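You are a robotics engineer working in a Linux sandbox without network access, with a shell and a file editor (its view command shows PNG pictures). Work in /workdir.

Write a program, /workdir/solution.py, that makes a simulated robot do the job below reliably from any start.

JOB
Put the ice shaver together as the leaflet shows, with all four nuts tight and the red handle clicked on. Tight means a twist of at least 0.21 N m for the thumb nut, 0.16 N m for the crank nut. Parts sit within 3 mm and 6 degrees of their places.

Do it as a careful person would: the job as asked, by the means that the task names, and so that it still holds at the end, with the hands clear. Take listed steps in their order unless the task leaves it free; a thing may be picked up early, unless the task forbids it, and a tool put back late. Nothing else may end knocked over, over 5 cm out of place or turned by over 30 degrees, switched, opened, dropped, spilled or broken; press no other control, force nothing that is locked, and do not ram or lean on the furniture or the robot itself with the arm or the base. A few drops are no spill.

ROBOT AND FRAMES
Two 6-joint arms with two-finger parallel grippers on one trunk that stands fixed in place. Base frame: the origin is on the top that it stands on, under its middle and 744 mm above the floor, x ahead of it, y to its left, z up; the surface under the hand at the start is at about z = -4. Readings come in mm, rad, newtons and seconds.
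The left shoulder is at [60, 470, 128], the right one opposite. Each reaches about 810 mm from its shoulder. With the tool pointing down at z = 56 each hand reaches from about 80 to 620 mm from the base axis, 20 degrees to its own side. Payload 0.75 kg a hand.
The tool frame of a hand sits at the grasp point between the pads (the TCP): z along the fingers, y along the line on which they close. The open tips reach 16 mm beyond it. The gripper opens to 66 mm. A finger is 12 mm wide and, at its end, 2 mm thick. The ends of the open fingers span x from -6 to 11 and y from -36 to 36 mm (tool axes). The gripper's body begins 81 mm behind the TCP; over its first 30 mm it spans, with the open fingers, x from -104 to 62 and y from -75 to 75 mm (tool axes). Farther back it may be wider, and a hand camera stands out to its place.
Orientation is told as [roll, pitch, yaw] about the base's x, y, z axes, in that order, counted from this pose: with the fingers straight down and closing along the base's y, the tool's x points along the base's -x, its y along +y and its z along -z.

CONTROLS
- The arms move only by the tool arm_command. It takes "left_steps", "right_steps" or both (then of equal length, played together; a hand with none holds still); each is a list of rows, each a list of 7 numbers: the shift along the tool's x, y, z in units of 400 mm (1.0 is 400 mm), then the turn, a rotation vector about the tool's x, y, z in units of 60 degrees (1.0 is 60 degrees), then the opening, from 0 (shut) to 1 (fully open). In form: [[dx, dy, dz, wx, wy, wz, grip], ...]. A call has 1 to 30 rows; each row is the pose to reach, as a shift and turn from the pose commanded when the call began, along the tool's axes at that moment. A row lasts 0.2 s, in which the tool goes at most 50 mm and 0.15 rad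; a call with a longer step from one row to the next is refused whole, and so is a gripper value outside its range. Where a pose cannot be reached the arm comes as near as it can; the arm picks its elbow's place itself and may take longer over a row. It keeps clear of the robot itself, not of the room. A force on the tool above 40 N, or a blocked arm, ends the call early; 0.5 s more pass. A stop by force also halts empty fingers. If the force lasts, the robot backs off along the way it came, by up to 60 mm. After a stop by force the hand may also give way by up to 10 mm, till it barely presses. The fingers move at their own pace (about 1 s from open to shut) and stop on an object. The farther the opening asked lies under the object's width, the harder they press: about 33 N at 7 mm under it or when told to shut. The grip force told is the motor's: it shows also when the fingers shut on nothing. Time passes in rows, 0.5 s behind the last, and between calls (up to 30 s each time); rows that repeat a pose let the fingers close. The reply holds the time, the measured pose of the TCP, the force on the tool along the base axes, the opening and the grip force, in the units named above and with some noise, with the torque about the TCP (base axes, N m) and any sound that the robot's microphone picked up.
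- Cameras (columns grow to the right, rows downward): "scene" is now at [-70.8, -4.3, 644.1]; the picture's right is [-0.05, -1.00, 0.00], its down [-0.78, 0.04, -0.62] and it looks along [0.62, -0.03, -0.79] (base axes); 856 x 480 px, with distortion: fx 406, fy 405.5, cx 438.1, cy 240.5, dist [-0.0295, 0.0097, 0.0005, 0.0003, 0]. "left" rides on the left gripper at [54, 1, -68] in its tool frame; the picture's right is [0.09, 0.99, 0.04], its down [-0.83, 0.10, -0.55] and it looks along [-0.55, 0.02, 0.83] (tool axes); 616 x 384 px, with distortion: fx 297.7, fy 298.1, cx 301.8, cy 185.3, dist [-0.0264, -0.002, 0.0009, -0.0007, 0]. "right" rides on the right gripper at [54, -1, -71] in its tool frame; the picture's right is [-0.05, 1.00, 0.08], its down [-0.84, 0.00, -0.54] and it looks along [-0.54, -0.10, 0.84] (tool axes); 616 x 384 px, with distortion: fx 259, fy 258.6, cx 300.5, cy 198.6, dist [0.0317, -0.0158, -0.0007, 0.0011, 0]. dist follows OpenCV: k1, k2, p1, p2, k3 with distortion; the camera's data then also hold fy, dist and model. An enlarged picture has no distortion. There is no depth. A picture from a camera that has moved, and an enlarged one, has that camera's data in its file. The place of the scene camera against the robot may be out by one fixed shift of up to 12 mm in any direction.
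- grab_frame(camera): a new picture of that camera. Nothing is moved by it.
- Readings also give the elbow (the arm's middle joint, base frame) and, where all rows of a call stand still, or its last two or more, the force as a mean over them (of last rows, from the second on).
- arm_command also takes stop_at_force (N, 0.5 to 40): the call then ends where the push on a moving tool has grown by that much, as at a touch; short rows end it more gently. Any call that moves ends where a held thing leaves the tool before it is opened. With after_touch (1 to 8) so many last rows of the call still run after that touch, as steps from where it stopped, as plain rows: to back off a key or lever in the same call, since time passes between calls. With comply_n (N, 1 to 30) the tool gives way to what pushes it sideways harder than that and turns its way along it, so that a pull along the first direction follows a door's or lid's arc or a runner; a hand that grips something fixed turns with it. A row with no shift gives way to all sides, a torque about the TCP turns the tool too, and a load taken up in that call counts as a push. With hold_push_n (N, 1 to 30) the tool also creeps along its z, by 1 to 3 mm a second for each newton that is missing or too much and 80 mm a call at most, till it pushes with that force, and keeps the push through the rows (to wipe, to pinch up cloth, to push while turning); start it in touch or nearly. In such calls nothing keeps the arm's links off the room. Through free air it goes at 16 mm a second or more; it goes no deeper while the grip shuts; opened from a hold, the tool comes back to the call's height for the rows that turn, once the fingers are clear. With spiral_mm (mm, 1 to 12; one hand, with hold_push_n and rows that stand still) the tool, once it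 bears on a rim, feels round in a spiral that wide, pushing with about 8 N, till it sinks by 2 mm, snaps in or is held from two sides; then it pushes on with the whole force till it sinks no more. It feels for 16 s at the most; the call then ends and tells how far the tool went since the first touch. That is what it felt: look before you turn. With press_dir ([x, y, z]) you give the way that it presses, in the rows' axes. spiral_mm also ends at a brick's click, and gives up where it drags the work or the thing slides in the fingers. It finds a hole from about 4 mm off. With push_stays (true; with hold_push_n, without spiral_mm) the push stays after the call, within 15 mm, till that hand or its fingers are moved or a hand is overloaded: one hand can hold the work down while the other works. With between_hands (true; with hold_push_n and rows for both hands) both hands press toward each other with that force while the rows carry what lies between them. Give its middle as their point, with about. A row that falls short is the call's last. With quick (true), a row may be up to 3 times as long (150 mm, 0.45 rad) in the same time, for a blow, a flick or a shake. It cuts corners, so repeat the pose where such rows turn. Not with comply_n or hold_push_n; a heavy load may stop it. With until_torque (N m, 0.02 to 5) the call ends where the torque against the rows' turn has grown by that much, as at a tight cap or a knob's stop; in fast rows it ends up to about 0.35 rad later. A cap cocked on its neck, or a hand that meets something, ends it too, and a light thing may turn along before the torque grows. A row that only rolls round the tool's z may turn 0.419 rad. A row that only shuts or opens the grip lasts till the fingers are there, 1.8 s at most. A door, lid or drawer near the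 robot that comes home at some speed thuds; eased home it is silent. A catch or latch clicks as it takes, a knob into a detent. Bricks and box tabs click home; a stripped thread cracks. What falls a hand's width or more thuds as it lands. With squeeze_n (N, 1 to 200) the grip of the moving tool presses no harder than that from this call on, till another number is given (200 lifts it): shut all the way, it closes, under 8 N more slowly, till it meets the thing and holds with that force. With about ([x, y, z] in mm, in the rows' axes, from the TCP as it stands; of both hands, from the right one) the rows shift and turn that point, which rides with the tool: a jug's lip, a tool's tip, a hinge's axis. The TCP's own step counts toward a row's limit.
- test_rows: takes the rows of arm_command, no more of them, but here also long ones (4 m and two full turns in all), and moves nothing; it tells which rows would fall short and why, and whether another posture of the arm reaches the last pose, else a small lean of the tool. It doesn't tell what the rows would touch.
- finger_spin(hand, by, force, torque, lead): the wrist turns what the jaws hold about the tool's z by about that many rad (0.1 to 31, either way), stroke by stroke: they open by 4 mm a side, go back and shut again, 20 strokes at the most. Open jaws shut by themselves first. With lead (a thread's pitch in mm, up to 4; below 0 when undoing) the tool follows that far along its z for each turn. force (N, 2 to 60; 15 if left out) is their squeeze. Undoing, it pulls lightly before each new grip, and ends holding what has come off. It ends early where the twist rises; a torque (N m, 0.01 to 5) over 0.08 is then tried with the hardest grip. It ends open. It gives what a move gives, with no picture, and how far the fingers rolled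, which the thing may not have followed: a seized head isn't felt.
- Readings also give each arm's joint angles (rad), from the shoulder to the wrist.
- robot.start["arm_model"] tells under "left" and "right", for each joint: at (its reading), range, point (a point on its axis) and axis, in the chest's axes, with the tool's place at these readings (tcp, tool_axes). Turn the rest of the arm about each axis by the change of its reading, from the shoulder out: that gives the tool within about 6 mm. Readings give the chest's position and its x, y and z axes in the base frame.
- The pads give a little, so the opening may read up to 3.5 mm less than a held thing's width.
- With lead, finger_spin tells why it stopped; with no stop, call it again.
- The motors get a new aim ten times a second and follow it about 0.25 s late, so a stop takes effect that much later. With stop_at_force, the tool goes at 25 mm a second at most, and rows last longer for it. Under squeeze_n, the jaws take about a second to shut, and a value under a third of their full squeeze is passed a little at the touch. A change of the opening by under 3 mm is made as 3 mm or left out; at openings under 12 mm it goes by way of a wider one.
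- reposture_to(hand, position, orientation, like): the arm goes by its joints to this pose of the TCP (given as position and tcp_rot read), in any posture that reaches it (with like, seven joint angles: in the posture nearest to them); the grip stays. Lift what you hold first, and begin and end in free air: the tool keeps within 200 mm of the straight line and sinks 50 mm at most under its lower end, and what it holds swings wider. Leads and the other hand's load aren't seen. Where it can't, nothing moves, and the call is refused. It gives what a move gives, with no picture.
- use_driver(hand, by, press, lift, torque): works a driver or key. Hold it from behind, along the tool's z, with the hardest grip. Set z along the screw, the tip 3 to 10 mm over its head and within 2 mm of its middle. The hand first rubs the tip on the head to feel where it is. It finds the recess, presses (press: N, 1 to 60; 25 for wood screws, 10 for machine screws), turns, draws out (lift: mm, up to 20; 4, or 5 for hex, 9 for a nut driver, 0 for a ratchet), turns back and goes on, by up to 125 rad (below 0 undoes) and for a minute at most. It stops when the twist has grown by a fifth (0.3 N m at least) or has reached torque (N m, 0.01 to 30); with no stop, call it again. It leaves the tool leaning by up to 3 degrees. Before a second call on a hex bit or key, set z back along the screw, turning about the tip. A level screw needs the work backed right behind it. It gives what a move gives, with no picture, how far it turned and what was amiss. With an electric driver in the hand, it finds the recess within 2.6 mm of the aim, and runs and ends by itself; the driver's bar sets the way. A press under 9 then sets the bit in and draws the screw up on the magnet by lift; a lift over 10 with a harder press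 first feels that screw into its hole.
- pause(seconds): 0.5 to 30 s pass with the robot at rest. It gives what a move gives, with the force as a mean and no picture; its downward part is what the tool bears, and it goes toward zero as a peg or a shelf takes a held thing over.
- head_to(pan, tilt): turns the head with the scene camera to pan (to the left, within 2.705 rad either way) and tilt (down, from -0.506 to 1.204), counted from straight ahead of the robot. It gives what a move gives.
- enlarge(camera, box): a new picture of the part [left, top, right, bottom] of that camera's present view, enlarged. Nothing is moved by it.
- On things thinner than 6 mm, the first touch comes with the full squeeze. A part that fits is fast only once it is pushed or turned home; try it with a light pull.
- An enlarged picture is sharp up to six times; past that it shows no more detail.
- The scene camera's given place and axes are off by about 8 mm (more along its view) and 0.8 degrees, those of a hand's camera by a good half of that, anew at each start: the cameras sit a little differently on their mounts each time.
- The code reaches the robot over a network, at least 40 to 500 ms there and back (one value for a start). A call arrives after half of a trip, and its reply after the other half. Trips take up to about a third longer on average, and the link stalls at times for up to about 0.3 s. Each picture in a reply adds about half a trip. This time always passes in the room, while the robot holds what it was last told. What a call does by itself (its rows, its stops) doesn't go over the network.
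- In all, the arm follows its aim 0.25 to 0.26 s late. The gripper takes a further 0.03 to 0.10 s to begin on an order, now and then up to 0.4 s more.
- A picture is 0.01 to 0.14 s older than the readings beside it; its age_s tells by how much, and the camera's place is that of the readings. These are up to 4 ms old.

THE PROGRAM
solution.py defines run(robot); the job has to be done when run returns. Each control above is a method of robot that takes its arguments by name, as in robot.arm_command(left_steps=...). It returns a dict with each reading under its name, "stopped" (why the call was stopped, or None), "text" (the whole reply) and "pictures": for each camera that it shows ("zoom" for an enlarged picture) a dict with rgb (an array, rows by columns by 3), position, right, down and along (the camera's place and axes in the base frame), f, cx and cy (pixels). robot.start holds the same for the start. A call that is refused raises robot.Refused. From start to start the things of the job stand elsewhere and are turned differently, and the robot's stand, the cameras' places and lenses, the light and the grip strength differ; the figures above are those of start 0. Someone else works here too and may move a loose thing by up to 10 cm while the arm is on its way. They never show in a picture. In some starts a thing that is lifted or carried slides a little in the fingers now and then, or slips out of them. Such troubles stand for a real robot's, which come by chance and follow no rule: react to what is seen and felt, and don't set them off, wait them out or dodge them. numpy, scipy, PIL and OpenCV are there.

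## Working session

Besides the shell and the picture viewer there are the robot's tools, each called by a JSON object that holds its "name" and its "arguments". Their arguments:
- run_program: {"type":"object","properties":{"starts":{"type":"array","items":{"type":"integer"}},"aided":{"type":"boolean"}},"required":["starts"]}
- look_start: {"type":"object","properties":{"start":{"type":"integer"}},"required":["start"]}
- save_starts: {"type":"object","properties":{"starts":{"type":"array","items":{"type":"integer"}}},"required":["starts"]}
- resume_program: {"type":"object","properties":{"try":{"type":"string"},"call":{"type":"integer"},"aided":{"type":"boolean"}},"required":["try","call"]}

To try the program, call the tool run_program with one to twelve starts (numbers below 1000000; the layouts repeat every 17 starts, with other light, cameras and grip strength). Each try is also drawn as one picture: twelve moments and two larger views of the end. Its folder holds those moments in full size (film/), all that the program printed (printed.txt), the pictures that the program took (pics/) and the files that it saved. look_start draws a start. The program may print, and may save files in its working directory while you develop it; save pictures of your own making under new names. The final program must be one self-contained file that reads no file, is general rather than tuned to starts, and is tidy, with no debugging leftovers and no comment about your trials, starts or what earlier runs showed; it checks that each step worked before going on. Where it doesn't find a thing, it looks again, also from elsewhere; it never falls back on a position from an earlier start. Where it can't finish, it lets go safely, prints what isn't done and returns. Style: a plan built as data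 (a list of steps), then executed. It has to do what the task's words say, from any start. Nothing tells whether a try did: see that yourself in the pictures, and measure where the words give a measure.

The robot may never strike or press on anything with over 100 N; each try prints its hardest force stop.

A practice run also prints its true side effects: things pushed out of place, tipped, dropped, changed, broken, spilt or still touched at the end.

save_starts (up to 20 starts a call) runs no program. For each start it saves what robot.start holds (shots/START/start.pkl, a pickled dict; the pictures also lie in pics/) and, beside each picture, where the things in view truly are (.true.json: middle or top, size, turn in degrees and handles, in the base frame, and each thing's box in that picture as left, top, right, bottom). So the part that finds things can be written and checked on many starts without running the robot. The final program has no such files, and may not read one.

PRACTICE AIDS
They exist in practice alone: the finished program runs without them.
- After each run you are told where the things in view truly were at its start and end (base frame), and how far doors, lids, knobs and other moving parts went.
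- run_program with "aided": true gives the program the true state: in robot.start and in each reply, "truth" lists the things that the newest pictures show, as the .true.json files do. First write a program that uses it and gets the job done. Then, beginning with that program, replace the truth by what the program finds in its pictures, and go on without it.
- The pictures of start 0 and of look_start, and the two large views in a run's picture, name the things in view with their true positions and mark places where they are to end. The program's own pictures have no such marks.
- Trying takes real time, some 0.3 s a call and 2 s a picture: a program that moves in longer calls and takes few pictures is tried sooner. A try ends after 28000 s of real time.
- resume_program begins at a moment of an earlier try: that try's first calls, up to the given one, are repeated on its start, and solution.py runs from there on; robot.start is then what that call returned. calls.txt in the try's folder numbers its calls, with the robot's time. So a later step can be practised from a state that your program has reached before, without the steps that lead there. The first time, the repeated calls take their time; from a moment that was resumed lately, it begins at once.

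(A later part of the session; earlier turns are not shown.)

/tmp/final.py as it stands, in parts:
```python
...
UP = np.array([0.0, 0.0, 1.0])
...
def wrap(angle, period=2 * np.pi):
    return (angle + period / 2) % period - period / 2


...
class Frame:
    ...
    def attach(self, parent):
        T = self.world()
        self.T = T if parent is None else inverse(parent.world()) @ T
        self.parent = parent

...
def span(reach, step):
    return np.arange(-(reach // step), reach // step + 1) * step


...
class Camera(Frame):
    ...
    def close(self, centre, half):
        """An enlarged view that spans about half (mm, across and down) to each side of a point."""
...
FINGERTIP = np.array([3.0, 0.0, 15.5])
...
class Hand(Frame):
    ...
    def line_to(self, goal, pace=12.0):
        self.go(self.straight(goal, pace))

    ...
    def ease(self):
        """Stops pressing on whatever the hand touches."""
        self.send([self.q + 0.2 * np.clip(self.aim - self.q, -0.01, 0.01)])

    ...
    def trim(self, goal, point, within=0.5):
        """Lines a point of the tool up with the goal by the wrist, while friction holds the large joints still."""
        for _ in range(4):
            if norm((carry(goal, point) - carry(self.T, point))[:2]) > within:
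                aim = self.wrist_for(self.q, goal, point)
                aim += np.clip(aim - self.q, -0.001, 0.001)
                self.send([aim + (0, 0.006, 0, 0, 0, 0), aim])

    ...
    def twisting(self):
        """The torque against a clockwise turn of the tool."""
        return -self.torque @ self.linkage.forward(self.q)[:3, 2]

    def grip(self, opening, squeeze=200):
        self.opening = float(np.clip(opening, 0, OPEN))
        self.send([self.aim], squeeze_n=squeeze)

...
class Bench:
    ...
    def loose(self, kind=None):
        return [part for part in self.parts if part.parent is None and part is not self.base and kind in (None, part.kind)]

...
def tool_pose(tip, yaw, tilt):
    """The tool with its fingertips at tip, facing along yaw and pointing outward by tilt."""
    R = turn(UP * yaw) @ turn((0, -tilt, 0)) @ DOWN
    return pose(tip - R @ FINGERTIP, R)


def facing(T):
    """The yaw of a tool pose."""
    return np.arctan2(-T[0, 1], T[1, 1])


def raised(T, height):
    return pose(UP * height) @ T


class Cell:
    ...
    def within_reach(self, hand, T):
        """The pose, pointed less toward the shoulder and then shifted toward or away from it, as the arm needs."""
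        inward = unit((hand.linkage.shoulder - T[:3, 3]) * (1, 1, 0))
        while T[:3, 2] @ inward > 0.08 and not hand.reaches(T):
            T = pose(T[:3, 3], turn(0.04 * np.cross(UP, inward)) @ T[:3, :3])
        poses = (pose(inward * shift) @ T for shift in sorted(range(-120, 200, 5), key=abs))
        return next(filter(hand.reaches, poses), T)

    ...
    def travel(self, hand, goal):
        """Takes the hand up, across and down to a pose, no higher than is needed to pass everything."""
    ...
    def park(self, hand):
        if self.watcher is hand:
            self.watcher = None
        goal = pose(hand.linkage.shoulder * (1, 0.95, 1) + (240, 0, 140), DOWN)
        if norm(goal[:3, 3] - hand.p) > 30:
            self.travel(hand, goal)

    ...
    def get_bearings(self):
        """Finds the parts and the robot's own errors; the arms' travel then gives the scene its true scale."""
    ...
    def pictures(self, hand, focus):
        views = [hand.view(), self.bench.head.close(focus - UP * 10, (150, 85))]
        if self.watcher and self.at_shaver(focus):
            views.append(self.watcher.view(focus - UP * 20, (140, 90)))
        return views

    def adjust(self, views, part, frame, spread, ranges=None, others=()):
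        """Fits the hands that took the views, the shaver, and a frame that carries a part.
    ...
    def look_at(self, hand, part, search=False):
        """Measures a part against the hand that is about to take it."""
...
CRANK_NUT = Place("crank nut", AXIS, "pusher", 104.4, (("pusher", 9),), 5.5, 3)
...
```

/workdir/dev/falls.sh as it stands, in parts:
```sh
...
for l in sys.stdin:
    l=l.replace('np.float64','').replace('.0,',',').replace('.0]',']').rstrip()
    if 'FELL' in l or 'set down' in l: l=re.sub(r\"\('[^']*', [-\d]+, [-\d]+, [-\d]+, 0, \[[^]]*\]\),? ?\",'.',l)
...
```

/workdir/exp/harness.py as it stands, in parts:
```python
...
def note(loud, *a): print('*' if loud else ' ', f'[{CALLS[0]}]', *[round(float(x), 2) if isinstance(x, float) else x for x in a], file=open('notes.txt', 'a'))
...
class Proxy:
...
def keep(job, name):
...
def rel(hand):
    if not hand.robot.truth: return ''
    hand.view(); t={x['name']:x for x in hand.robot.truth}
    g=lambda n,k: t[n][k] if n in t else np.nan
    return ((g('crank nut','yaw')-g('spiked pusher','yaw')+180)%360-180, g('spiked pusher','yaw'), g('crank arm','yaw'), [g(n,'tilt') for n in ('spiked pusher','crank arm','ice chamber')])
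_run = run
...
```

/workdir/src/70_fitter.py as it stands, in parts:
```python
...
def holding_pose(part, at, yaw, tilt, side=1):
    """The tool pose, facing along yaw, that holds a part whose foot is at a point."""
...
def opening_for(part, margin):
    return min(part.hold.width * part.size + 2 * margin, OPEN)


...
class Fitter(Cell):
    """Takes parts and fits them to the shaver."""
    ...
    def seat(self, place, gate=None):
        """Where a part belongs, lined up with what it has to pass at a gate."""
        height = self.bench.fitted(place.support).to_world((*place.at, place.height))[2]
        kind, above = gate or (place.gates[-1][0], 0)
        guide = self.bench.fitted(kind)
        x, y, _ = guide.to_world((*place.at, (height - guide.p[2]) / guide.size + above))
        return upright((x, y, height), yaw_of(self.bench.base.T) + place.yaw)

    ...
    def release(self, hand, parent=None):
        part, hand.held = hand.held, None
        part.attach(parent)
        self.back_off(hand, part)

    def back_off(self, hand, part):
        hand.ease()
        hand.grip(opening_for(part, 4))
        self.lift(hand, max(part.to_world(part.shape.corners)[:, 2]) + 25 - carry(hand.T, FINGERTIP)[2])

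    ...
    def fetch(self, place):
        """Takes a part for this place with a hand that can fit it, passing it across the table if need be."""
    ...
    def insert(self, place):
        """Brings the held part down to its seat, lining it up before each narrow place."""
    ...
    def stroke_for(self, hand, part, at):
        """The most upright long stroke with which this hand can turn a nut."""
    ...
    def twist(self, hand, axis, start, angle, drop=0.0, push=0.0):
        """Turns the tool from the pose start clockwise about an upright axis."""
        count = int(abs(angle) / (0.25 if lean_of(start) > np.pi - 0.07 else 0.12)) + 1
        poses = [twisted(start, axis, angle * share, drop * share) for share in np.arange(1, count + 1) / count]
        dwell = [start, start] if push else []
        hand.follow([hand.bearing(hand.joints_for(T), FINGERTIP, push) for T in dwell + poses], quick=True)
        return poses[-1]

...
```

```bash
cd /workdir; for n in 42 43 45; do echo "== $n"; cat runs/0${n}_start16/notes.txt runs/0${n}_start16/printed.txt 2>/dev/null | grep -v "search\|  fit\|inspect" | sed 's/np.float64//g; s/  */ /g' | cut -c1-170 | tail -22; done
```

```text
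== 42
* [1427] 4.89 [('pusher', 382.0, -80.0, -89.0, 1, [109.0, 223.0]), ('nk arm', 357.0, -55.0, 136.0, 2, [192.0, 223.0]), ('nk nut', 382.0, -79.0, 34.0, 1, [217.0, 233.0])]
* [1436] 4.7 [('pusher', 382.0, -80.0, -92.0, 1, [109.0, 223.0]), ('nk arm', 357.0, -54.0, 136.0, 2, [192.0, 223.0]), ('nk nut', 383.0, -79.0, -75.0, 1, [217.0, 233.0])]
* [1444] 4.52 [('pusher', 383.0, -80.0, -96.0, 1, [109.0, 223.0]), ('nk arm', 357.0, -54.0, 136.0, 2, [192.0, 223.0]), ('nk nut', 383.0, -79.0, 177.0, 1, [217.0, 232.0])]
* [1452] 4.12 [('pusher', 382.0, -80.0, -106.0, 1, [109.0, 223.0]), ('nk arm', 357.0, -55.0, 136.0, 2, [192.0, 223.0]), ('nk nut', 382.0, -79.0, 69.0, 1, [217.0, 232.0])]
* [1461] 3.89 [('pusher', 382.0, -80.0, -110.0, 1, [109.0, 223.0]), ('nk arm', 357.0, -54.0, 136.0, 2, [192.0, 223.0]), ('nk nut', 382.0, -79.0, -40.0, 1, [216.0, 232.0])
* [1473] 3.46 [('pusher', 382.0, -80.0, -113.0, 1, [109.0, 223.0]), ('nk arm', 357.0, -55.0, 136.0, 2, [192.0, 224.0]), ('nk nut', 382.0, -79.0, -147.0, 1, [216.0, 231.0]
* [1481] 3.15 [('pusher', 382.0, -80.0, -119.0, 1, [109.0, 224.0]), ('nk arm', 357.0, -55.0, 136.0, 2, [192.0, 224.0]), ('nk nut', 382.0, -79.0, 104.0, 1, [216.0, 231.0])
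* [1489] 3.0 [('pusher', 383.0, -80.0, -124.0, 1, [109.0, 224.0]), ('nk arm', 357.0, -54.0, 136.0, 2, [192.0, 224.0]), ('nk nut', 383.0, -79.0, -5.0, 1, [215.0, 231.0])]
* [1497] 2.65 [('pusher', 382.0, -80.0, -136.0, 0, [109.0, 223.0]), ('nk arm', 356.0, -55.0, 136.0, 2, [192.0, 223.0]), ('nk nut', 382.0, -79.0, -112.0, 0, [215.0, 231.0]
 [1500] === STATE down t 1845.4 cpu 25
* [1503] 0.14 [('pusher', 383.0, -80.0, -93.0, 1, [109.0, 223.0]), ('nk arm', 357.0, -55.0, 136.0, 2, [192.0, 223.0]), ('nk nut', 382.0, -79.0, -122.0, 1, [215.0, 230.0])
* [1505] 0.11 [('pusher', 382.0, -80.0, -102.0, 0, [109.0, 223.0]), ('nk arm', 357.0, -55.0, 136.0, 2, [192.0, 223.0]), ('nk nut', 382.0, -79.0, -131.0, 1, [215.0, 230.0]
* [1507] 0.12 [('pusher', 382.0, -80.0, -111.0, 1, [109.0, 223.0]), ('nk arm', 357.0, -55.0, 136.0, 2, [192.0, 223.0]), ('nk nut', 382.0, -79.0, -140.0, 1, [215.0, 230.0]
* [1509] 0.12 [('pusher', 382.0, -80.0, -114.0, 1, [109.0, 223.0]), ('nk arm', 357.0, -55.0, 136.0, 2, [192.0, 223.0]), ('nk nut', 382.0, -79.0, -149.0, 1, [215.0, 230.0]
* [1511] 0.15 [('pusher', 382.0, -80.0, -115.0, 1, [109.0, 223.0]), ('nk arm', 357.0, -55.0, 136.0, 2, [192.0, 223.0]), ('nk nut', 382.0, -79.0, -157.0, 1, [215.0, 230.0]
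* [1513] 0.14 [('pusher', 382.0, -80.0, -115.0, 1, [109.0, 223.0]), ('nk arm', 357.0, -55.0, 136.0, 2, [192.0, 223.0]), ('nk nut', 382.0, -79.0, -166.0, 1, [215.0, 230.0]
* [1515] 0.12 [('pusher', 381.0, -81.0, -116.0, 1, [110.0, 224.0]), ('nk arm', 355.0, -55.0, 136.0, 2, [192.0, 224.0]), ('nk nut', 381.0, -80.0, -175.0, 1, [215.0, 231.0]
* [1517] 0.15 [('pusher', 382.0, -81.0, -117.0, 1, [111.0, 226.0]), ('nk arm', 356.0, -56.0, 136.0, 2, [193.0, 226.0]), ('nk nut', 381.0, -81.0, 177.0, 1, [217.0, 233.0])
* [1519] 0.14 [('pusher', 383.0, -80.0, -122.0, 1, [110.0, 224.0]), ('nk arm', 357.0, -55.0, 136.0, 2, [192.0, 224.0]), ('nk nut', 383.0, -80.0, 168.0, 1, [216.0, 231.0])
* [1521] 0.13 [('pusher', 383.0, -80.0, -131.0, 1, [110.0, 224.0]), ('nk arm', 357.0, -55.0, 136.0, 2, [192.0, 224.0]), ('nk nut', 383.0, -80.0, 159.0, 1, [215.0, 231.0])
* [1523] 0.16 [('pusher', 384.0, -80.0, -140.0, 1, [109.0, 223.0]), ('nk arm', 358.0, -55.0, 136.0, 2, [192.0, 223.0]), ('nk nut', 383.0, -80.0, 151.0, 1, [215.0, 230.0])
* [1525] 0.15 [('pusher', 383.0, -81.0, -148.0, 1, [109.0, 224.0]), ('nk arm', 357.0, -55.0, 136.0, 2, [192.0, 224.0]), ('nk nut', 383.0, -80.0, 142.0, 1, [215.0, 230.0])
== 43
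* [1564] 0.23 11.0 [(-146.0, 1, [109.0, 223.0]), (136.0, 2, [191.0, 223.0]), (-134.0, 1, [214.0, 229.0])]
* [1566] 0.21 4.1 [(-147.0, 1, [109.0, 223.0]), (136.0, 2, [191.0, 223.0]), (-152.0, 1, [214.0, 229.0])]
* [1568] 0.26 1.9 [(-150.0, 1, [109.0, 223.0]), (136.0, 2, [191.0, 223.0]), (-170.0, 1, [214.0, 230.0])]
* [1570] 0.18 1.2 [(-168.0, 1, [109.0, 224.0]), (135.0, 2, [191.0, 223.0]), (171.0, 1, [214.0, 230.0])]
* [1576] 1.73
 [1576] === STATE k t 1915.8 cpu 6
* [1579] 0.23 10.3 [(175.0, 1, [109.0, 224.0]), (135.0, 2, [191.0, 223.0]), (153.0, 1, [214.0, 230.0])]
* [1581] 0.18 11.9 [(160.0, 1, [109.0, 224.0]), (135.0, 2, [191.0, 223.0]), (139.0, 1, [214.0, 230.0])]
* [1583] 0.24 5.3 [(145.0, 1, [109.0, 224.0]), (135.0, 2, [191.0, 223.0]), (124.0, 1, [214.0, 230.0])]
* [1585] 0.24 2.9 [(128.0, 1, [109.0, 224.0]), (135.0, 2, [191.0, 223.0]), (106.0, 1, [214.0, 230.0])]
* [1587] 0.27 5.7 [(111.0, 1, [109.0, 223.0]), (135.0, 2, [191.0, 223.0]), (89.0, 1, [214.0, 230.0])]
* [1589] 0.24 0.5 [(93.0, 1, [109.0, 224.0]), (135.0, 2, [191.0, 223.0]), (70.0, 1, [214.0, 230.0])]
* [1595] 1.76
 [1595] === STATE k t 1933.7 cpu 8
* [1598] 0.14 10.8 [(75.0, 1, [109.0, 224.0]), (135.0, 2, [191.0, 223.0]), (52.0, 1, [214.0, 230.0])]
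* [1600] 0.29 10.6 [(57.0, 1, [109.0, 224.0]), (135.0, 2, [191.0, 223.0]), (35.0, 1, [214.0, 230.0])]
* [1602] 0.31 -0.5 [(39.0, 1, [109.0, 223.0]), (135.0, 2, [191.0, 223.0]), (17.0, 1, [214.0, 230.0])]
* [1604] 0.37 4.5 [(23.0, 1, [109.0, 224.0]), (135.0, 2, [191.0, 223.0]), (-1.0, 1, [214.0, 230.0])]
* [1606] 0.25 2.0 [(6.0, 1, [109.0, 224.0]), (135.0, 2, [191.0, 223.0]), (-19.0, 1, [214.0, 230.0])]
* [1608] 0.28 0.8 [(-12.0, 1, [109.0, 224.0]), (135.0, 2, [191.0, 223.0]), (-37.0, 1, [214.0, 230.0])]
* [1614] 1.83
 [1614] === STATE k t 1951.5 cpu 9
== 45
* [1593] -0.34 7.6 -19.0 -167.0 136.0 [1, 2, 0]
* [1595] -0.32 9.2 -17.0 -166.0 136.0 [1, 2, 0]
* [1597] -0.23 7.9 -14.0 -166.0 136.0 [1, 2, 0]
* [1599] -0.19 9.2 -11.0 -165.0 136.0 [1, 2, 0]
* [1601] -0.19 7.8 -8.0 -165.0 136.0 [1, 2, 0]
* [1603] -0.16 8.5 -4.0 -165.0 136.0 [1, 2, 0]
* [1605] -0.15 7.9 -1.0 -165.0 136.0 [1, 2, 0]
* [1607] -0.2 8.2 3.0 -165.0 136.0 [1, 2, 0]
* [1609] -0.17 8.0 6.0 -165.0 136.0 [1, 2, 0]
* [1611] 0.3 8.8 4.0 -165.0 136.0 [1, 2, 0]
* [1613] 0.3 9.0 2.0 -166.0 135.0 [1, 3, 0]
* [1615] 0.35 8.2 -1.0 -166.0 135.0 [1, 3, 1]
* [1617] 0.39 8.9 -4.0 -166.0 135.0 [1, 2, 0]
* [1619] 0.34 7.8 -7.0 -166.0 135.0 [1, 2, 0]
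* [1621] 0.4 9.4 -9.0 -166.0 135.0 [1, 2, 0]
* [1623] 0.31 8.4 -12.0 -166.0 135.0 [1, 2, 0]
* [1625] 0.38 7.6 -15.0 -166.0 135.0 [1, 2, 0]
* [1627] 0.37 9.3 -17.0 -167.0 134.0 [1, 2, 0]
* [1629] 0.51 8.2 -18.0 -168.0 134.0 [1, 2, 0]
* [1631] 0.48 9.1 -21.0 -168.0 134.0 [1, 2, 0]
* [1633] 0.58 9.8 -23.0 -169.0 134.0 [1, 2, 0]
* [1635] 0.6 9.3 -24.0 -170.0 133.0 [1, 2, 0]
```

```bash
cd /workdir; cat src/60_cell.py | sed -n 1,280p; cat dev/build.sh
```

```text
# ---------------------------------------------------------------- two hands at the bench

def tool_pose(tip, yaw, tilt):
    """The tool with its fingertips at tip, facing along yaw and pointing outward by tilt."""
    R = turn(UP * yaw) @ turn((0, -tilt, 0)) @ DOWN
    return pose(tip - R @ FINGERTIP, R)


def facing(T):
    """The yaw of a tool pose."""
    return np.arctan2(-T[0, 1], T[1, 1])


def raised(T, height):
    return pose(UP * height) @ T


class Cell:
    """Moves the hands about the bench, and keeps track of them and of the parts with all three cameras."""

    SEEN = 0.33

    def __init__(self, robot):
        self.bench = Bench(robot)
        self.right, self.left = self.hands = [Hand(robot, side, self.bench.head) for side in ("right", "left")]
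        self.post = Body(Shape().solid(55, -20, 75).solid(30, 0, 600, 0, (-15, 0)), np.eye(4))
        self.watcher = None

    def other(self, hand):
        return self.left if hand is self.right else self.right

    def sights(self, views, bodies=None):
        bodies = self.bench.parts if bodies is None else bodies
        everything = self.bench.parts + self.left.bodies + self.right.bodies
        lenses = {hand.camera: hand.bodies[2:] for hand in self.hands}
        return [(view, bodies, [body for body in everything if body not in lenses.get(view.camera, ())])
                for view in views]

    def seen(self, views, part, blur=0.7):
        """How well each view bears a part out."""
        return np.array([likeness(view, part, hiders, blur) for view, _, hiders in self.sights(views)])

    # room to move

    def clearance(self, hand, points, T, ignore=()):
        """How near the arm and the given points of the tool come to anything else when the tool is at T."""
        spine = hand.linkage.spine(hand.linkage.joints(T))
        P, girth = np.vstack([carry(T, points), spine]), np.repeat([0, LINK + 10], [len(points), len(spine)])
        least = 60.0
        for body in self.bench.parts + self.bench.trays + self.other(hand).bodies + [self.post]:
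            if body not in ignore and body.parent is not hand:
                near = norm(P - body.middle) - girth < body.shape.ball[1] * body.size + least
                if near.any():
                    least = min(least, (body.size * body.shape.distance(body.to_own(P[near])) - girth[near]).min())
        return least

    def within_reach(self, hand, T):
        """The pose, pointed less toward the shoulder and then shifted toward or away from it, as the arm needs."""
        inward = unit((hand.linkage.shoulder - T[:3, 3]) * (1, 1, 0))
        while T[:3, 2] @ inward > 0.08 and not hand.reaches(T):
            T = pose(T[:3, 3], turn(0.04 * np.cross(UP, inward)) @ T[:3, :3])
        poses = (pose(inward * shift) @ T for shift in sorted(range(-120, 200, 5), key=abs))
        return next(filter(hand.reaches, poses), T)

    def lift(self, hand, height, pace=13.0):
        """Takes the hand straight up, drawing it in only where the arm's reach ends."""
        stages = np.linspace(0, height, int(abs(height) / 25) + 2)[1:]
        poses = [hand.T] + [self.within_reach(hand, raised(hand.T, stage)) for stage in stages]
        hand.go([q for start, end in zip(poses, poses[1:]) for q in hand.straight(end, pace, start)])

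    def travel(self, hand, goal):
        """Takes the hand up, across and down to a pose, no higher than is needed to pass everything."""
        points = gripper_points(max(hand.width, hand.opening))
        if hand.held:
            points = np.vstack([points, carry(hand.held.T, hand.held.shape.points() * hand.held.size)])
        routes = []
        for height in max(hand.p[2], goal[2, 3]) + np.arange(0, 260, 20):
            up, over = (self.within_reach(hand, raised(T, height - T[2, 3])) for T in (hand.T, goal))
            ends = hand.joints_for(up), hand.joints_for(over)
            poses = [self.within_reach(hand, hand.predict(q, hand.errors))
                     for q in np.linspace(*ends, 2 * len(hand.swing(*ends)) + 1)]
            room = hand.linkage.allows(ends[1]) and min(
                min(self.clearance(hand, points, T), self.bench.height_over(carry(T, points))) for T in poses)
            routes.append((room, up, [hand.joints_for(T) for T in poses[2::2]]))
            if room > 18 or height > 340:
                break
        room, up, across = max(routes, key=lambda route: route[0])
        if room < 5:
            note(True, "way", [round(r[0]) for r in routes], hand.q, hand.joints_for(goal), routes[0][2][-1], routes[-1][2][-1])
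            raise Trouble(f"the {hand.side} hand has no free way")
        if norm(up[:3, 3] - hand.p) > 3:
            self.lift(hand, up[2, 3] - hand.p[2], 26)
        hand.take_aim()
        hand.go(across)
        if norm(goal[:3, 3] - hand.p) > 6:
            hand.glide(goal, 18)

    def park(self, hand):
        if self.watcher is hand:
            self.watcher = None
        goal = pose(hand.linkage.shoulder * (1, 0.95, 1) + (240, 0, 140), DOWN)
        if norm(goal[:3, 3] - hand.p) > 30:
            self.travel(hand, goal)

    def watch(self, hand):
        """Puts an idle hand where its camera sees the shaver from the side."""
        if self.watcher is hand:
            return
        base, points = self.bench.base.p, gripper_points(OPEN)
        way = base - hand.linkage.shoulder
        for aside, tilt in product(np.arange(0, 1.3, 0.15), (0.75, 0.55)):
            yaw = np.arctan2(way[1], way[0]) - aside * np.sign(way[1])
            goal = tool_pose(carry(upright(base, yaw), (-360 * tilt, 0, 185)), yaw, tilt)
            if hand.linkage.allows(hand.joints_for(raised(goal, 60))) and self.clearance(hand, points, goal) > 35:
                self.travel(hand, goal)
                hand.grip(OPEN)
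                self.watcher = hand
                self.localise(hand)
                return

    def make_way(self, hand):
        """Clears the shaver for this hand to work on, with the other one watching."""
        if self.watcher is hand:
            self.park(hand)
        self.watch(self.other(hand))

    # learning the robot's errors

    def find_camera(self, hand):
        """Finds where the hand's camera truly sits, from how it sees the fingers."""
        sights = []
        for opening in (12, 38, OPEN):
            hand.grip(opening)
            sights.append((hand.view(), [Body(finger.shape, finger.T, parent=hand) for finger in hand.fingers], []))
        tries = []
        for move in likeliest(sights, hand.T, [span(9, 1.0), span(9, 1.0), span(9, 1.5), 0, 0, 0], 3):
            hand.camera.T = inverse(move @ hand.T) @ hand.T @ hand.mount
            traces = fit(sights, [Loose(hand.camera, [5] * 3 + [0.008] * 3, hand.mount)], (5, 3, 2, 1.5))
            tries.append((quality(traces), hand.camera.T))
        hand.camera.T = max(tries, key=lambda item: item[0])[1]
        note(False, "camera", hand.side, [round(t[0], 2) for t in tries], step_between(hand.mount, hand.camera.T))

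    def localise(self, hand):
        """Finds the hand's true pose from the parts that its camera sees. Tells whether that worked."""
        sights = self.sights([hand.view()], self.bench.shaver() + self.bench.loose())
        belief, tries = hand.belief(), []
        doubt = 3.2 * np.sqrt(np.diag(np.linalg.inv(belief.weight))[3:].max()) + 0.025
        ranges = [0, 0, 0, span(doubt, 0.011), span(doubt, 0.011), span(doubt / 2, 0.03)]
        for move in likeliest(sights, hand.camera.world(), ranges, 3 if doubt > 0.07 else 1):
            hand.T = inverse(move) @ belief.mean
            traces = fit(sights, [belief], (7, 5, 3, 2, 1.2))
            tries.append((quality(traces), hand.T, belief.covariance))
        score, hand.T, belief.covariance = max(tries, key=lambda item: item[0])
        note(score < 0.5, "localise", hand.side, round(doubt, 3), score, step_between(belief.mean, hand.T) * DEG)
        if score < 0.42:
            hand.T = belief.mean
            return False
        hand.learn(belief)
        return True

    def tour(self, hand):
        """Takes the hand's camera to one view of its side of the table after another. Tells if each showed the parts."""
        shoulder, base = hand.linkage.shoulder, self.bench.base
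        tray = min(self.bench.trays, key=lambda tray: norm(tray.p - shoulder))
        stations = [(tray, 60, 200, -0.5, 0), (tray, 30, 160, 0.6, 0), (tray, 130, 160, -0.2, 0.2),
                    (base, 170, 200, 0, 0.35), (base, 150, 170, -0.6, 0.1)]
        for target, back, height, aside, tilt in stations:
            way = (target.p - shoulder) * (1, 1, 0)
            yaw = np.arctan2(way[1], way[0]) - aside * np.sign(shoulder[1])
            tip = carry(upright(target.p, yaw), (-min(back, norm(way) - 230 * (1 + tilt)), 0, height))
            goal = self.within_reach(hand, tool_pose(tip, yaw, tilt))
            if self.clearance(hand, gripper_points(OPEN), goal) > 20:
                self.travel(hand, goal)
                yield self.localise(hand)

    def calibrate(self, hand):
        """Learns the arm's errors by looking at the parts from several poses."""
        looks = sum(self.tour(hand))
        if looks < 5:
            looks += sum(self.tour(hand))
        self.park(hand)
        if looks < 3:
            raise Trouble(f"the {hand.side} camera does not show the parts")

    def get_bearings(self):
        """Finds the parts and the robot's own errors; the arms' travel then gives the scene its true scale."""
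        for hand in self.hands:
            self.park(hand)
            self.find_camera(hand)
        self.bench.survey()
        for hand in self.hands:
            self.calibrate(hand)
        stretch = 1 + np.average([hand.errors[Hand.SCALE] for hand in self.hands],
                                 weights=[1 / hand.covariance[Hand.SCALE, Hand.SCALE] for hand in self.hands])
        self.bench.rescale(1 / stretch)
        for hand in self.hands:
            hand.errors[Hand.SCALE] = (1 + hand.errors[Hand.SCALE]) / stretch - 1
            hand.T = hand.predict(hand.q, hand.errors)
        note(True, "size", self.bench.size * 100, "table", self.bench.table, "parts", len(self.bench.parts))

    # seeing

    def at_shaver(self, point):
        return bool(norm((point - self.bench.base.p)[:2]) < 100 * self.bench.size)

    def look_for(self, kind):
        """Searches the table with the hands' cameras for a part that the scene camera does not show."""
        for hand in self.hands:
            self.park(self.other(hand))
            self.watcher = None
            hand.grip(OPEN)
            for _ in self.tour(hand):
                view = hand.view()
                found = self.bench.search(kind, [view], self.bench.AREA, self.bench.size, self.bench.parts + hand.fingers)
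                self.bench.admit([(score, part) for score, part in found
                                  if view.inside(view.project(part.to_world(part.shape.corners))).all()], 0.48)
                if self.bench.loose(kind):
                    return
        raise Trouble(f"no {kind} is in sight")

    def pictures(self, hand, focus):
        views = [hand.view(), self.bench.head.close(focus - UP * 10, (150, 85))]
        if self.watcher and self.at_shaver(focus):
            views.append(self.watcher.view(focus - UP * 20, (140, 90)))
        return views

    def adjust(self, views, part, frame, spread, ranges=None, others=()):
        """Fits the hands that took the views, the shaver, and a frame that carries a part.

        With ranges, the frame is first searched for that far about its believed pose.
        Returns how well each view then bears the part out.
        """
        hands = [hand for hand in self.hands if any(view.camera is hand.camera for view in views)]
        beliefs = [hand.belief() for hand in hands]
        loose = beliefs + [self.bench.base.sliding(1.0)] * self.at_shaver(part.p) + list(others)
        fit(self.sights(views, [other for other in self.bench.parts if other is not part]), loose, (7, 4, 2))
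        if ranges:
            sights, start, world, tries = self.sights(views, [part]), frame.T, frame.world(), []
            for move in [np.eye(4)] + likeliest(sights, world, ranges, 3):
                frame.T = start @ inverse(world) @ move @ world
                guess = Loose(frame, spread)
                fit(sights, [guess], (5, 3, 2))
                tries.append(((self.seen(views, part).clip(0) ** 2).sum() * (1.0 if tries else 1.06), guess.mean, frame.T))
            _, mean, frame.T = max(tries, key=lambda item: item[0])
            note(norm(step_between(start, frame.T) * DEG) > 3, "search", part.kind, np.array([t[0] for t in tries]), step_between(start, frame.T) * DEG)
        else:
            mean = frame.T
        loose.append(Loose(frame, spread, mean))
        fit(self.sights(views), loose, (4, 2, 1.2))
        shown(views, loose)
        for hand, belief in zip(hands, beliefs):
            hand.learn(belief)
        self.expect_near(views[1], part)
        return self.seen(views, part)

    def expect_near(self, view, part):
        """Makes sure that what is believed to stand about a part is still there."""
        (_, _, hiders), = self.sights([view])
        for group in [self.bench.shaver()] + [[other] for other in self.bench.loose() if other is not part]:
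            found = [view.edges(body, hiders, 3.0) for body in group]
            scores = np.concatenate([view.agreement(pixels, normals, 1.2) for _, pixels, normals, _ in found])
            if len(scores) > 120 * len(group) and view.inside(view.project(group[-1].middle)) and scores.mean() < 0.17:
                raise Trouble(f"the {group[0].kind} is not where it was")

    def look_at(self, hand, part, search=False):
        """Measures a part against the hand that is about to take it."""
        lean = 0.08 if part.strayed else 1e-4
        spread = [2, 2, 1.5, lean, lean, 0.04 if part.looks.period else 1e-4]
        ranges = search and [span(12, 1.5), span(12, 1.5), span(9, 3), 0, 0, 0]
        seen = self.adjust(self.pictures(hand, part.middle), part, part, spread, ranges)
        note(seen[0] < 0.42, "seen", part.kind, seen)
        if seen[0] < self.SEEN:
            raise Trouble(f"the {part.kind} is not where it was")
        if abs(part.T[2, 2]) > 0.997:
            part.point_along(UP * part.T[2, 2])

#!/bin/bash
# build.sh [extra files]: solution.py from src plus development additions
cd /workdir; cat src/*.py "$@" > solution.py; python3 -c "compile(open('/workdir/solution.py').read(),'s','exec')"
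```

```bash
cd /workdir; cat src/50_bench.py | sed -n 1,280p | grep -n "def \|^class " ; sed -n '/def shaver/,/def height_over/p' src/50_bench.py; sed -n '/def review/,$p' src/50_bench.py
```

```text
3:def is_coloured(rgb, name):
16:class Part(Body):
21:    def __init__(self, kind, T, size):
28:    def hold(self):
32:    def waist(self):
36:    def lying(self):
40:    def period(self):
44:    def patch(self):
49:    def looks_right(self, views, shifts=(0, 0, 0)):
54:    def overhang(self, R):
58:    def overlaps(self, other):
63:    def point_along(self, axis):
68:    def settle(self, view, hiders):
79:    def sliding(self, spread, lift=0.05):
86:class Bench:
93:    def __init__(self, robot):
100:    def search(self, kind, views, area, size, hiders=(), lean=0):
121:    def rescale(self, factor):
130:    def level(self, views, told):
143:    def admit(self, found, least):
150:    def gather(self, kinds, views):
155:    def strays(self, kind, views, news, hiders):
167:    def missing(self, kind):
170:    def fitted(self, kind):
173:    def shaver(self):
176:    def loose(self, kind=None):
179:    def tiles(self):
182:    def survey(self):
209:    def note_homes(self):
215:    def find_trays(self, hiders):
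226:    def floor(self, points):
232:    def ground(self, part, floor):
238:    def height_over(self, points):
242:    def find_shaver(self, views, hiders):
255:    def review(self, hiders):
271:    def is_bare(self, spot):
    def shaver(self):
        return [part for part in self.parts if self.base in part.chain()]

    def loose(self, kind=None):
        return [part for part in self.parts if part.parent is None and part is not self.base and kind in (None, part.kind)]

    def tiles(self):
        return [self.head.close(np.array([x, y, 0.0]), (260, 146)) for x in (140, 290, 460) for y in (230, -70, -370)]

    def survey(self):
        self.robot.head_to(**self.GAZE)
        self.head.wide()
        told = camera_pose(self.head.picture)
        self.head.T, self.base, self.parts, self.trays, self.homes = told.copy(), None, [], [], []
        views = self.tiles()
        self.first_pictures = [view.picture for view in views]
        middle = np.array([(200, -240), (480, 80)])
        found = [item for size in (0.95, 1.0, 1.06) for item in self.search("base", views, middle, size)]
        if not found:
            raise Trouble("the base is not seen")
        _, base = max(found, key=lambda item: item[0])
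        base.T = upright(base.p, wrap(yaw_of(base.T) + np.pi / 2, 2 * np.pi / 3) - np.pi / 2)
        self.base, self.parts, self.size = base, [base], base.size
        self.level(views, told)
        for kinds in (["deck", "head", "disc", "chamber"], list(LOOKS), list(LOOKS)):
            self.gather(kinds, views)
            self.level(views, told)
        for name, side in (("left tray", 1), ("right tray", -1)):
            places = np.array([part.p for part in self.parts if side * (part.p[1] - base.p[1]) > 0])
            if len(places) < 4:
                raise Trouble(f"the parts on the {name} are not seen")
            middle = (places.min(0) + places.max(0)) / 2
            self.trays.append(Body(SHAPES[name], upright((*middle[:2], self.table)), self.size))
        self.find_trays([])
        self.note_homes()

    def note_homes(self):
        """Keeps where the parts wait at first, and what is fixed on and about the trays."""
        self.homes = [(part.kind, part.T.copy()) for part in self.parts]
        self.homes += [(name, tray.T.copy()) for name, tray in zip(("left tray", "right tray"), self.trays)]
        self.fixtures = [Body(FIXTURES[kind], T, self.size) for kind, T in self.homes if kind in FIXTURES]

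    def find_trays(self, hiders):
        view = self.head.wide()
        for tray in self.trays:
            sights, start, tries = [(view, [tray], [tray, *self.parts, *hiders])], tray.T, []
            for move in [np.eye(4)] + likeliest(sights, start, [span(60, 4), span(60, 4), 0, 0, 0, span(0.4, 0.025)], 4):
                tray.T = move @ start
                fit(sights, [Loose(tray, [5, 5, 0.05, 1e-4, 1e-4, 0.05])], (3, 2, 1.2))
                tries.append((likeness(view, tray, self.parts + hiders), tray.T))
            tray.T = max(tries, key=lambda item: item[0])[1]
            note(max(t[0] for t in tries) < 0.45, "tray", np.array([t[0] for t in tries]), step_between(start, tray.T) * DEG)

    def floor(self, points):
        """How far over the table a tray or the base plate lies under each point (at nominal size)."""
        inside = [(np.abs(tray.to_own(points)) < tray.shape.corners.max(0))[..., :2].all(-1) for tray in self.trays]
        on_plate = self.base is not None and norm(self.base.to_own(points)[..., :2]) < 92
        return np.maximum(TRAY * np.any(inside, 0), PLATE * on_plate)

    def ground(self, part, floor):
        """The height of a part's foot when it rests on such a floor."""
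        if floor == TRAY and not part.fallen:
            return self.table + part.looks.level * part.size
        return self.table + floor * part.size + part.overhang(part.T)

    def height_over(self, points):
    def review(self, hiders):
        """Looks the table over again, and finds whatever is no longer where it was."""
        views = self.tiles()
        self.find_shaver(views, hiders)
        self.find_trays(hiders)
        for part in self.loose():
            view = best_view(views, part.middle)
            fit([(view, [part], self.parts + hiders)], [part.sliding(3)])
            if part.strayed or likeness(view, part, self.parts + hiders) < self.PLAIN:
                note(True, "gone", part.kind, likeness(view, part, self.parts + hiders), part.p)
                self.parts.remove(part)
        kinds = list(filter(self.missing, LOOKS))
        if kinds:
            news = [view.since(picture) for view, picture in zip(views, self.first_pictures)]
            self.admit([item for kind in kinds for item in self.strays(kind, views, news, self.parts + hiders)], 5)

    def is_bare(self, spot):
        """Whether the table is free of anything around a spot."""
        view = self.head.close(spot, (140, 80))
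        pixels = view.project(np.vstack([spot + circle(24) * radius for radius in (8, 16, 24, 32)]))
        if not view.inside(pixels).all():
            return False
        colours = view.smooth[tuple(pixels.astype(int).T[::-1])]
        return bool(np.percentile(norm(unit(colours) - unit(np.median(view.smooth, (0, 1)))), 97) < 0.08)
```

```bash
cd /workdir; cat > exp/thread.py <<'E'
TOTALS = {198: 2285, 180: 1883, 200: 1891, 197: 2215}
def run(robot):
    robot = Proxy(robot)
    try:
        base = [t for t in robot.start['truth'] if 'base' in t['name']][0]
        total = TOTALS[int(round(base['size'][0]))]
        F = Fitter(robot); B = F.bench; F.get_bearings()
        Fitter.watch = lambda s, h: s.park(h)
        hand, pusher = F.right, B.loose('pusher')[0]
        way = pusher.p - hand.linkage.shoulder
        F.travel(hand, F.within_reach(hand, tool_pose(pusher.p + UP * 150, np.arctan2(way[1], way[0]), 0)))
        F.look_at(hand, pusher, True)
        pusher.attach(B.base); keep(F, 'ready')
        place = CRANK_NUT
        def now():
            for cam in (hand.view, lambda: B.head.close(pusher.p + UP * 80, (150, 85))):
                cam(); t = {x['name']: x for x in robot.truth}
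                if 'crank nut' in t and 'spiked pusher' in t: return t['crank nut']['yaw'] - t['spiked pusher']['yaw'], t['spiked pusher']['yaw'], t['spiked pusher']['tilt']
        S = {}
        def first(F, hand_, place): S['last'] = now()[0]; S['tot'] = 0
        def tot():
            r, p, tilt = now(); S['tot'] += (S['last'] - r + 30) % 360 - 30; S['last'] = r
            return S['tot'], p, tilt
        F.fetch(place); F.insert(place); first(F, hand, place)
        g = F.grasp.hand; part = F.mounted[place] = g.held; F.release(g, B.base); keep(F, 'on')
        F.park(F.left)
        stroke = F.stroke_for(hand, part, F.seat(place)[:3, 3]); whole = stroke.first - stroke.last
        grip_at = lambda yaw: holding_pose(part, np.r_[part.p[:2], part.p[2]], yaw, stroke.tilt)
        def look():
            F.adjust(F.pictures(hand, part.middle), part, part, [0.6, 0.6, 1.5, 1e-4, 1e-4, 1e-4], [span(3, 1.5), span(3, 1.5), span(5, 1.0), 0, 0, 0])
        hand.grip(opening_for(part, 4))
        F.travel(hand, F.within_reach(hand, raised(grip_at(stroke.first - whole / 2), 32)))
        look(); hand.line_to(grip_at(stroke.first - whole / 2), 7)
        def back():
            hand.ease(); hand.grip(opening_for(part, 4))
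            angle = wrap(stroke.first - facing(hand.T) - 2.8) + 2.8
            F.twist(hand, part.p, grip_at(stroke.first - angle), -angle); look()
            hand.trim(grip_at(stroke.first), FINGERTIP, 0.8)
            return part.p, grip_at(stroke.first)
        for _ in range(25):
            axis, start = back(); t = tot(); note(True, 'total', t)
            angle = min(whole, np.radians(total - 45 - t[0]))
            if angle < 0.2: break
            hand.grip(0); F.twist(hand, axis, start, angle, F.LEAD * angle, 14); part.T = raised(part.T, -F.LEAD * angle)
        keep(F, 'near')
        for push, n in ((8, 18), (0, 10), (4, 10), (8, 10), (12, 10), (16, 10), (22, 10), (28, 10)):
            axis, T = back(); idle = []
            for _ in range(6): T = F.twist(hand, axis, T, 0.04); idle.append(hand.twisting())
            hand.grip(0); felt, seq = [], []
            for k in range(n):
                T = F.twist(hand, axis, T, 0.06, 0, push); felt.append(hand.twisting() - np.mean(idle))
                if k % 2: seq.append('%d/%d(%d)' % tot())
            line = f"push {push} F {hand.force[2]} idle {np.mean(idle):.2f} felt {np.array(felt)} mean {np.mean(felt[-6:]):.3f} {' '.join(seq)} (056: {total})"
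            note(True, line); print(line)
        F.back_off(hand, part)
    except Exception: note(True, 'CRASH', traceback.format_exc()[-900:]); print(traceback.format_exc()[-500:])
E
python3 - <<'E'
import json,glob
for n in (2,5,11,12):
    t=json.load(open(glob.glob(f'/workdir/shots/{n}/**/*scene*.true.json',recursive=True)[0])); t=t if isinstance(t,list) else t.get('things',t)
    print(n,[(x['name'],x['centre'],x['size'][0]) for x in t if 'pusher' in x['name'] or 'crank nut' in x['name'] or 'base' in x['name']])
E
dev/build.sh exp/harness.py exp/thread.py
```

```text
2 [('shaver base', [322.0, -89.0, 55.0], 198.0), ('spiked pusher', [378.0, -470.0, 64.0], 50.0), ('crank nut', [243.0, -377.0, 10.0], 29.0)]
5 [('shaver base', [319.0, -98.0, 52.0], 180.0), ('spiked pusher', [371.0, -454.0, 61.0], 46.0), ('crank nut', [238.0, -411.0, 11.0], 26.0)]
11 [('shaver base', [323.0, -98.0, 58.0], 200.0), ('spiked pusher', [376.0, -443.0, 68.0], 51.0), ('crank nut', [283.0, 248.0, 13.0], 29.0)]
12 [('shaver base', [351.0, -100.0, 57.0], 197.0), ('spiked pusher', [395.0, -443.0, 66.0], 50.0), ('crank nut', [322.0, 216.0, 12.0], 29.0)]
```

```bash
cd /workdir; dev/build.sh exp/harness.py exp/thread.py; tail -5 solution.py | cut -c1-150; ls runs | tail -3
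```

```text
                if k % 2: seq.append('%d/%d(%d)' % tot())
            line = f"push {push} F {hand.force[2]} idle {np.mean(idle):.2f} felt {np.array(felt)} mean {np.mean(felt[-6:]):.3f} {' '.join(seq)} (056: 
            note(True, line); print(line)
        F.back_off(hand, part)
    except Exception: note(True, 'CRASH', traceback.format_exc()[-900:]); print(traceback.format_exc()[-500:])
056_start115
056_start118
056_start2
```

{"name": "run_program", "arguments": {"starts": [104,107,114], "aided": true}}

```text
start 104: the program ran to its end; ended at 302 s after 241 calls; force stops 0; side effects: the hand isn't clear of shaver top; picture: runs/057_start104/film.png
truly, at the start (base frame, mm): shaver base middle [322.0, -89.0, 55.0], turned -97.0 degrees; steel ice cup middle [285.0, 87.0, 29.0], turned -100.0 degrees; shaver leg middle [489.0, 268.0, 44.0], turned -114.0 degrees; shaver leg middle [427.0, 301.0, 44.0], turned 155.0 degrees; shaver leg middle [371.0, 308.0, 44.0], turned -1.0 degrees; shaver deck middle [426.0, 115.0, 15.0], turned -95.0 degrees; grating disc middle [378.0, -264.0, 10.0], turned -86.0 degrees; ice chamber middle [381.0, -345.0, 34.0], turned -2.0 degrees; spiked pusher middle [378.0, -470.0, 64.0], turned 71.0 degrees; chamber head middle [307.0, -358.0, 13.0], turned -54.0 degrees; brass bush middle [320.0, -266.0, 14.0], turned -85.0 degrees; crank arm middle [252.0, -292.0, 24.0], turned -91.0 degrees; thumb nut middle [341.0, 282.0, 10.0], turned -173.0 degrees; thumb nut middle [299.0, 258.0, 10.0], turned 22.0 degrees; thumb nut middle [301.0, 175.0, 10.0], turned -87.0 degrees; crank nut middle [243.0, -377.0, 10.0], turned -151.0 degrees
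truly, at the end (base frame, mm): shaver base middle [322.0, -89.0, 55.0], turned -97.0 degrees; steel ice cup middle [285.0, 87.0, 29.0], turned -100.0 degrees; shaver leg middle [489.0, 268.0, 44.0], turned -114.0 degrees; shaver leg middle [427.0, 301.0, 44.0], turned 155.0 degrees; shaver leg middle [371.0, 308.0, 44.0], turned -1.0 degrees; shaver deck middle [426.0, 115.0, 15.0], turned -95.0 degrees; grating disc middle [379.0, -264.0, 10.0], turned -86.0 degrees; ice chamber middle [381.0, -344.0, 34.0], turned -2.0 degrees; spiked pusher middle [370.0, -467.0, 64.0], turned 39.0 degrees; chamber head middle [308.0, -358.0, 13.0], turned -54.0 degrees; brass bush middle [321.0, -266.0, 14.0], turned -85.0 degrees; crank arm middle [253.0, -292.0, 24.0], turned -91.0 degrees; thumb nut middle [341.0, 282.0, 10.0], turned -173.0 degrees; thumb nut middle [299.0, 258.0, 10.0], turned 22.0 degrees; thumb nut middle [301.0, 175.0, 10.0], turned -87.0 degrees; crank nut middle [370.0, -467.0, 122.0], turned 6.0 degrees
push 8 F 11.5 idle 0.11 felt [0.05 0.04 0.06 0.04 0.06 0.   0.06 0.09 0.13 0.12 0.13 0.2  0.21 0.27 0.28 0.24 0.28 0.24] mean 0.252 2246/51(0) 2253/51(0) 2260/51(0) 2267/51(0) 2272/50(0) 2279/50(0) 2284/49(0) 2285/43(1) 2286/38(2) (056: 2285)
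6, 1.5, 1e-4, 1e-4, 1e-4], [span(3, 1.5), span(3, 1.5), span(5, 1.0), 0, 0, 0])
    ~~~~~~~~^^^^^^^^^^^^^^^^^^^^^^^^^^^^^^^^^^^^^^^^^^^^^^^^^^^^^^^^^^^^^^^^^^^^^^^^^^^^^^^^^^^^^^^^^^^^^^^^^^^^^^^^^^^^^^^^^^^^^^^^^^^^^^^^^^^
  File "solution.py", line 1538, in adjust
    self.expect_near(views[1], part)
    ~~~~~~~~~~~~~~~~^^^^^^^^^^^^^^^^
  File "solution.py", line 1548, in expect_near
    raise Trouble(f"the {group[0].kind} is not where it was")
<run_path>.Trouble: the base is not where it was

start 107: the program ran to its end; ended at 308 s after 184 calls; force stops 0; side effects: shaver top is still touched; picture: runs/057_start107/film.png
truly, at the start (base frame, mm): shaver base middle [319.0, -98.0, 52.0], turned -99.0 degrees; steel ice cup middle [297.0, 83.0, 29.0], turned 44.0 degrees; shaver leg middle [459.0, 253.0, 42.0], turned 73.0 degrees; shaver leg middle [410.0, 271.0, 42.0], turned 41.0 degrees; shaver leg middle [359.0, 287.0, 42.0], turned -125.0 degrees; shaver deck middle [415.0, 142.0, 17.0], turned -92.0 degrees; grating disc middle [386.0, -311.0, 12.0], turned 160.0 degrees; ice chamber middle [366.0, -380.0, 34.0], turned 95.0 degrees; spiked pusher middle [371.0, -455.0, 61.0], turned -134.0 degrees; chamber head middle [303.0, -403.0, 15.0], turned 174.0 degrees; brass bush middle [315.0, -289.0, 15.0], turned 32.0 degrees; crank arm middle [251.0, -305.0, 24.0], turned -97.0 degrees; thumb nut middle [302.0, 272.0, 11.0], turned 42.0 degrees; thumb nut middle [319.0, 237.0, 11.0], turned 131.0 degrees; thumb nut middle [319.0, 170.0, 11.0], turned -129.0 degrees; crank nut middle [238.0, -411.0, 11.0], turned -25.0 degrees
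truly, at the end (base frame, mm): shaver base middle [319.0, -98.0, 52.0], turned -99.0 degrees; steel ice cup middle [297.0, 83.0, 29.0], turned 44.0 degrees; shaver leg middle [459.0, 253.0, 42.0], turned 73.0 degrees; shaver leg middle [410.0, 271.0, 42.0], turned 41.0 degrees; shaver leg middle [359.0, 287.0, 42.0], turned -125.0 degrees; shaver deck middle [415.0, 142.0, 17.0], turned -92.0 degrees; grating disc middle [380.0, -302.0, 12.0], turned 158.0 degrees; ice chamber middle [358.0, -371.0, 34.0], turned 93.0 degrees; spiked pusher middle [361.0, -454.0, 61.0], turned -177.0 degrees; chamber head middle [294.0, -392.0, 15.0], turned 172.0 degrees; brass bush middle [310.0, -277.0, 15.0], turned 30.0 degrees; crank arm middle [246.0, -292.0, 24.0], turned -99.0 degrees; thumb nut middle [302.0, 272.0, 11.0], turned 42.0 degrees; thumb nut middle [319.0, 237.0, 11.0], turned 131.0 degrees; thumb nut middle [319.0, 170.0, 11.0], turned -129.0 degrees; crank nut middle [361.0, -454.0, 114.0], turned -65.0 degrees
6, 1.5, 1e-4, 1e-4, 1e-4], [span(3, 1.5), span(3, 1.5), span(5, 1.0), 0, 0, 0])
    ~~~~~~~~^^^^^^^^^^^^^^^^^^^^^^^^^^^^^^^^^^^^^^^^^^^^^^^^^^^^^^^^^^^^^^^^^^^^^^^^^^^^^^^^^^^^^^^^^^^^^^^^^^^^^^^^^^^^^^^^^^^^^^^^^^^^^^^^^^^
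  File "solution.py", line 1538, in adjust
    self.expect_near(views[1], part)
    ~~~~~~~~~~~~~~~~^^^^^^^^^^^^^^^^
  File "solution.py", line 1548, in expect_near
    raise Trouble(f"the {group[0].kind} is not where it was")
<run_path>.Trouble: the base is not where it was

start 114: the program ran to its end; ended at 0 s after 0 calls; force stops 0; side effects: none; picture: runs/057_start114/film.png
truly, at the start (base frame, mm): shaver base middle [348.0, -91.0, 55.0], turned -91.0 degrees; steel ice cup middle [283.0, 105.0, 30.0], turned 81.0 degrees; shaver leg middle [465.0, 252.0, 44.0], turned -17.0 degrees; shaver leg middle [400.0, 267.0, 44.0], turned 102.0 degrees; shaver leg middle [339.0, 305.0, 44.0], turned 152.0 degrees; shaver deck middle [393.0, 129.0, 17.0], turned 96.0 degrees; grating disc middle [394.0, -269.0, 12.0], turned 164.0 degrees; ice chamber middle [385.0, -340.0, 35.0], turned -99.0 degrees; spiked pusher middle [393.0, -440.0, 64.0], turned 157.0 degrees; chamber head middle [307.0, -355.0, 15.0], turned -8.0 degrees; brass bush middle [315.0, -271.0, 16.0], turned -144.0 degrees; crank arm middle [252.0, -301.0, 25.0], turned -86.0 degrees; thumb nut middle [294.0, 304.0, 12.0], turned -42.0 degrees; thumb nut middle [246.0, -410.0, 12.0], turned 143.0 degrees; thumb nut middle [310.0, 166.0, 12.0], turned 142.0 degrees; crank nut middle [313.0, 226.0, 12.0], turned -45.0 degrees
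truly, at the end (base frame, mm): shaver base middle [348.0, -91.0, 55.0], turned -91.0 degrees; steel ice cup middle [283.0, 105.0, 30.0], turned 81.0 degrees; shaver leg middle [465.0, 252.0, 44.0], turned -17.0 degrees; shaver leg middle [400.0, 267.0, 44.0], turned 102.0 degrees; shaver leg middle [339.0, 305.0, 44.0], turned 152.0 degrees; shaver deck middle [393.0, 129.0, 17.0], turned 96.0 degrees; grating disc middle [394.0, -269.0, 12.0], turned 164.0 degrees; ice chamber middle [385.0, -340.0, 35.0], turned -99.0 degrees; spiked pusher middle [393.0, -440.0, 64.0], turned 157.0 degrees; chamber head middle [307.0, -355.0, 15.0], turned -8.0 degrees; brass bush middle [315.0, -271.0, 16.0], turned -144.0 degrees; crank arm middle [252.0, -301.0, 25.0], turned -86.0 degrees; thumb nut middle [294.0, 304.0, 12.0], turned -42.0 degrees; thumb nut middle [246.0, -410.0, 12.0], turned 143.0 degrees; thumb nut middle [310.0, 166.0, 12.0], turned 142.0 degrees; crank nut middle [313.0, 226.0, 12.0], turned -45.0 degrees
Traceback (most recent call last):
  File "solution.py", line 2410, in run
    total = TOTALS[int(round(base['size'][0]))]
            ~~~~~~^^^^^^^^^^^^^^^^^^^^^^^^^^^^^
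KeyError: 190
```

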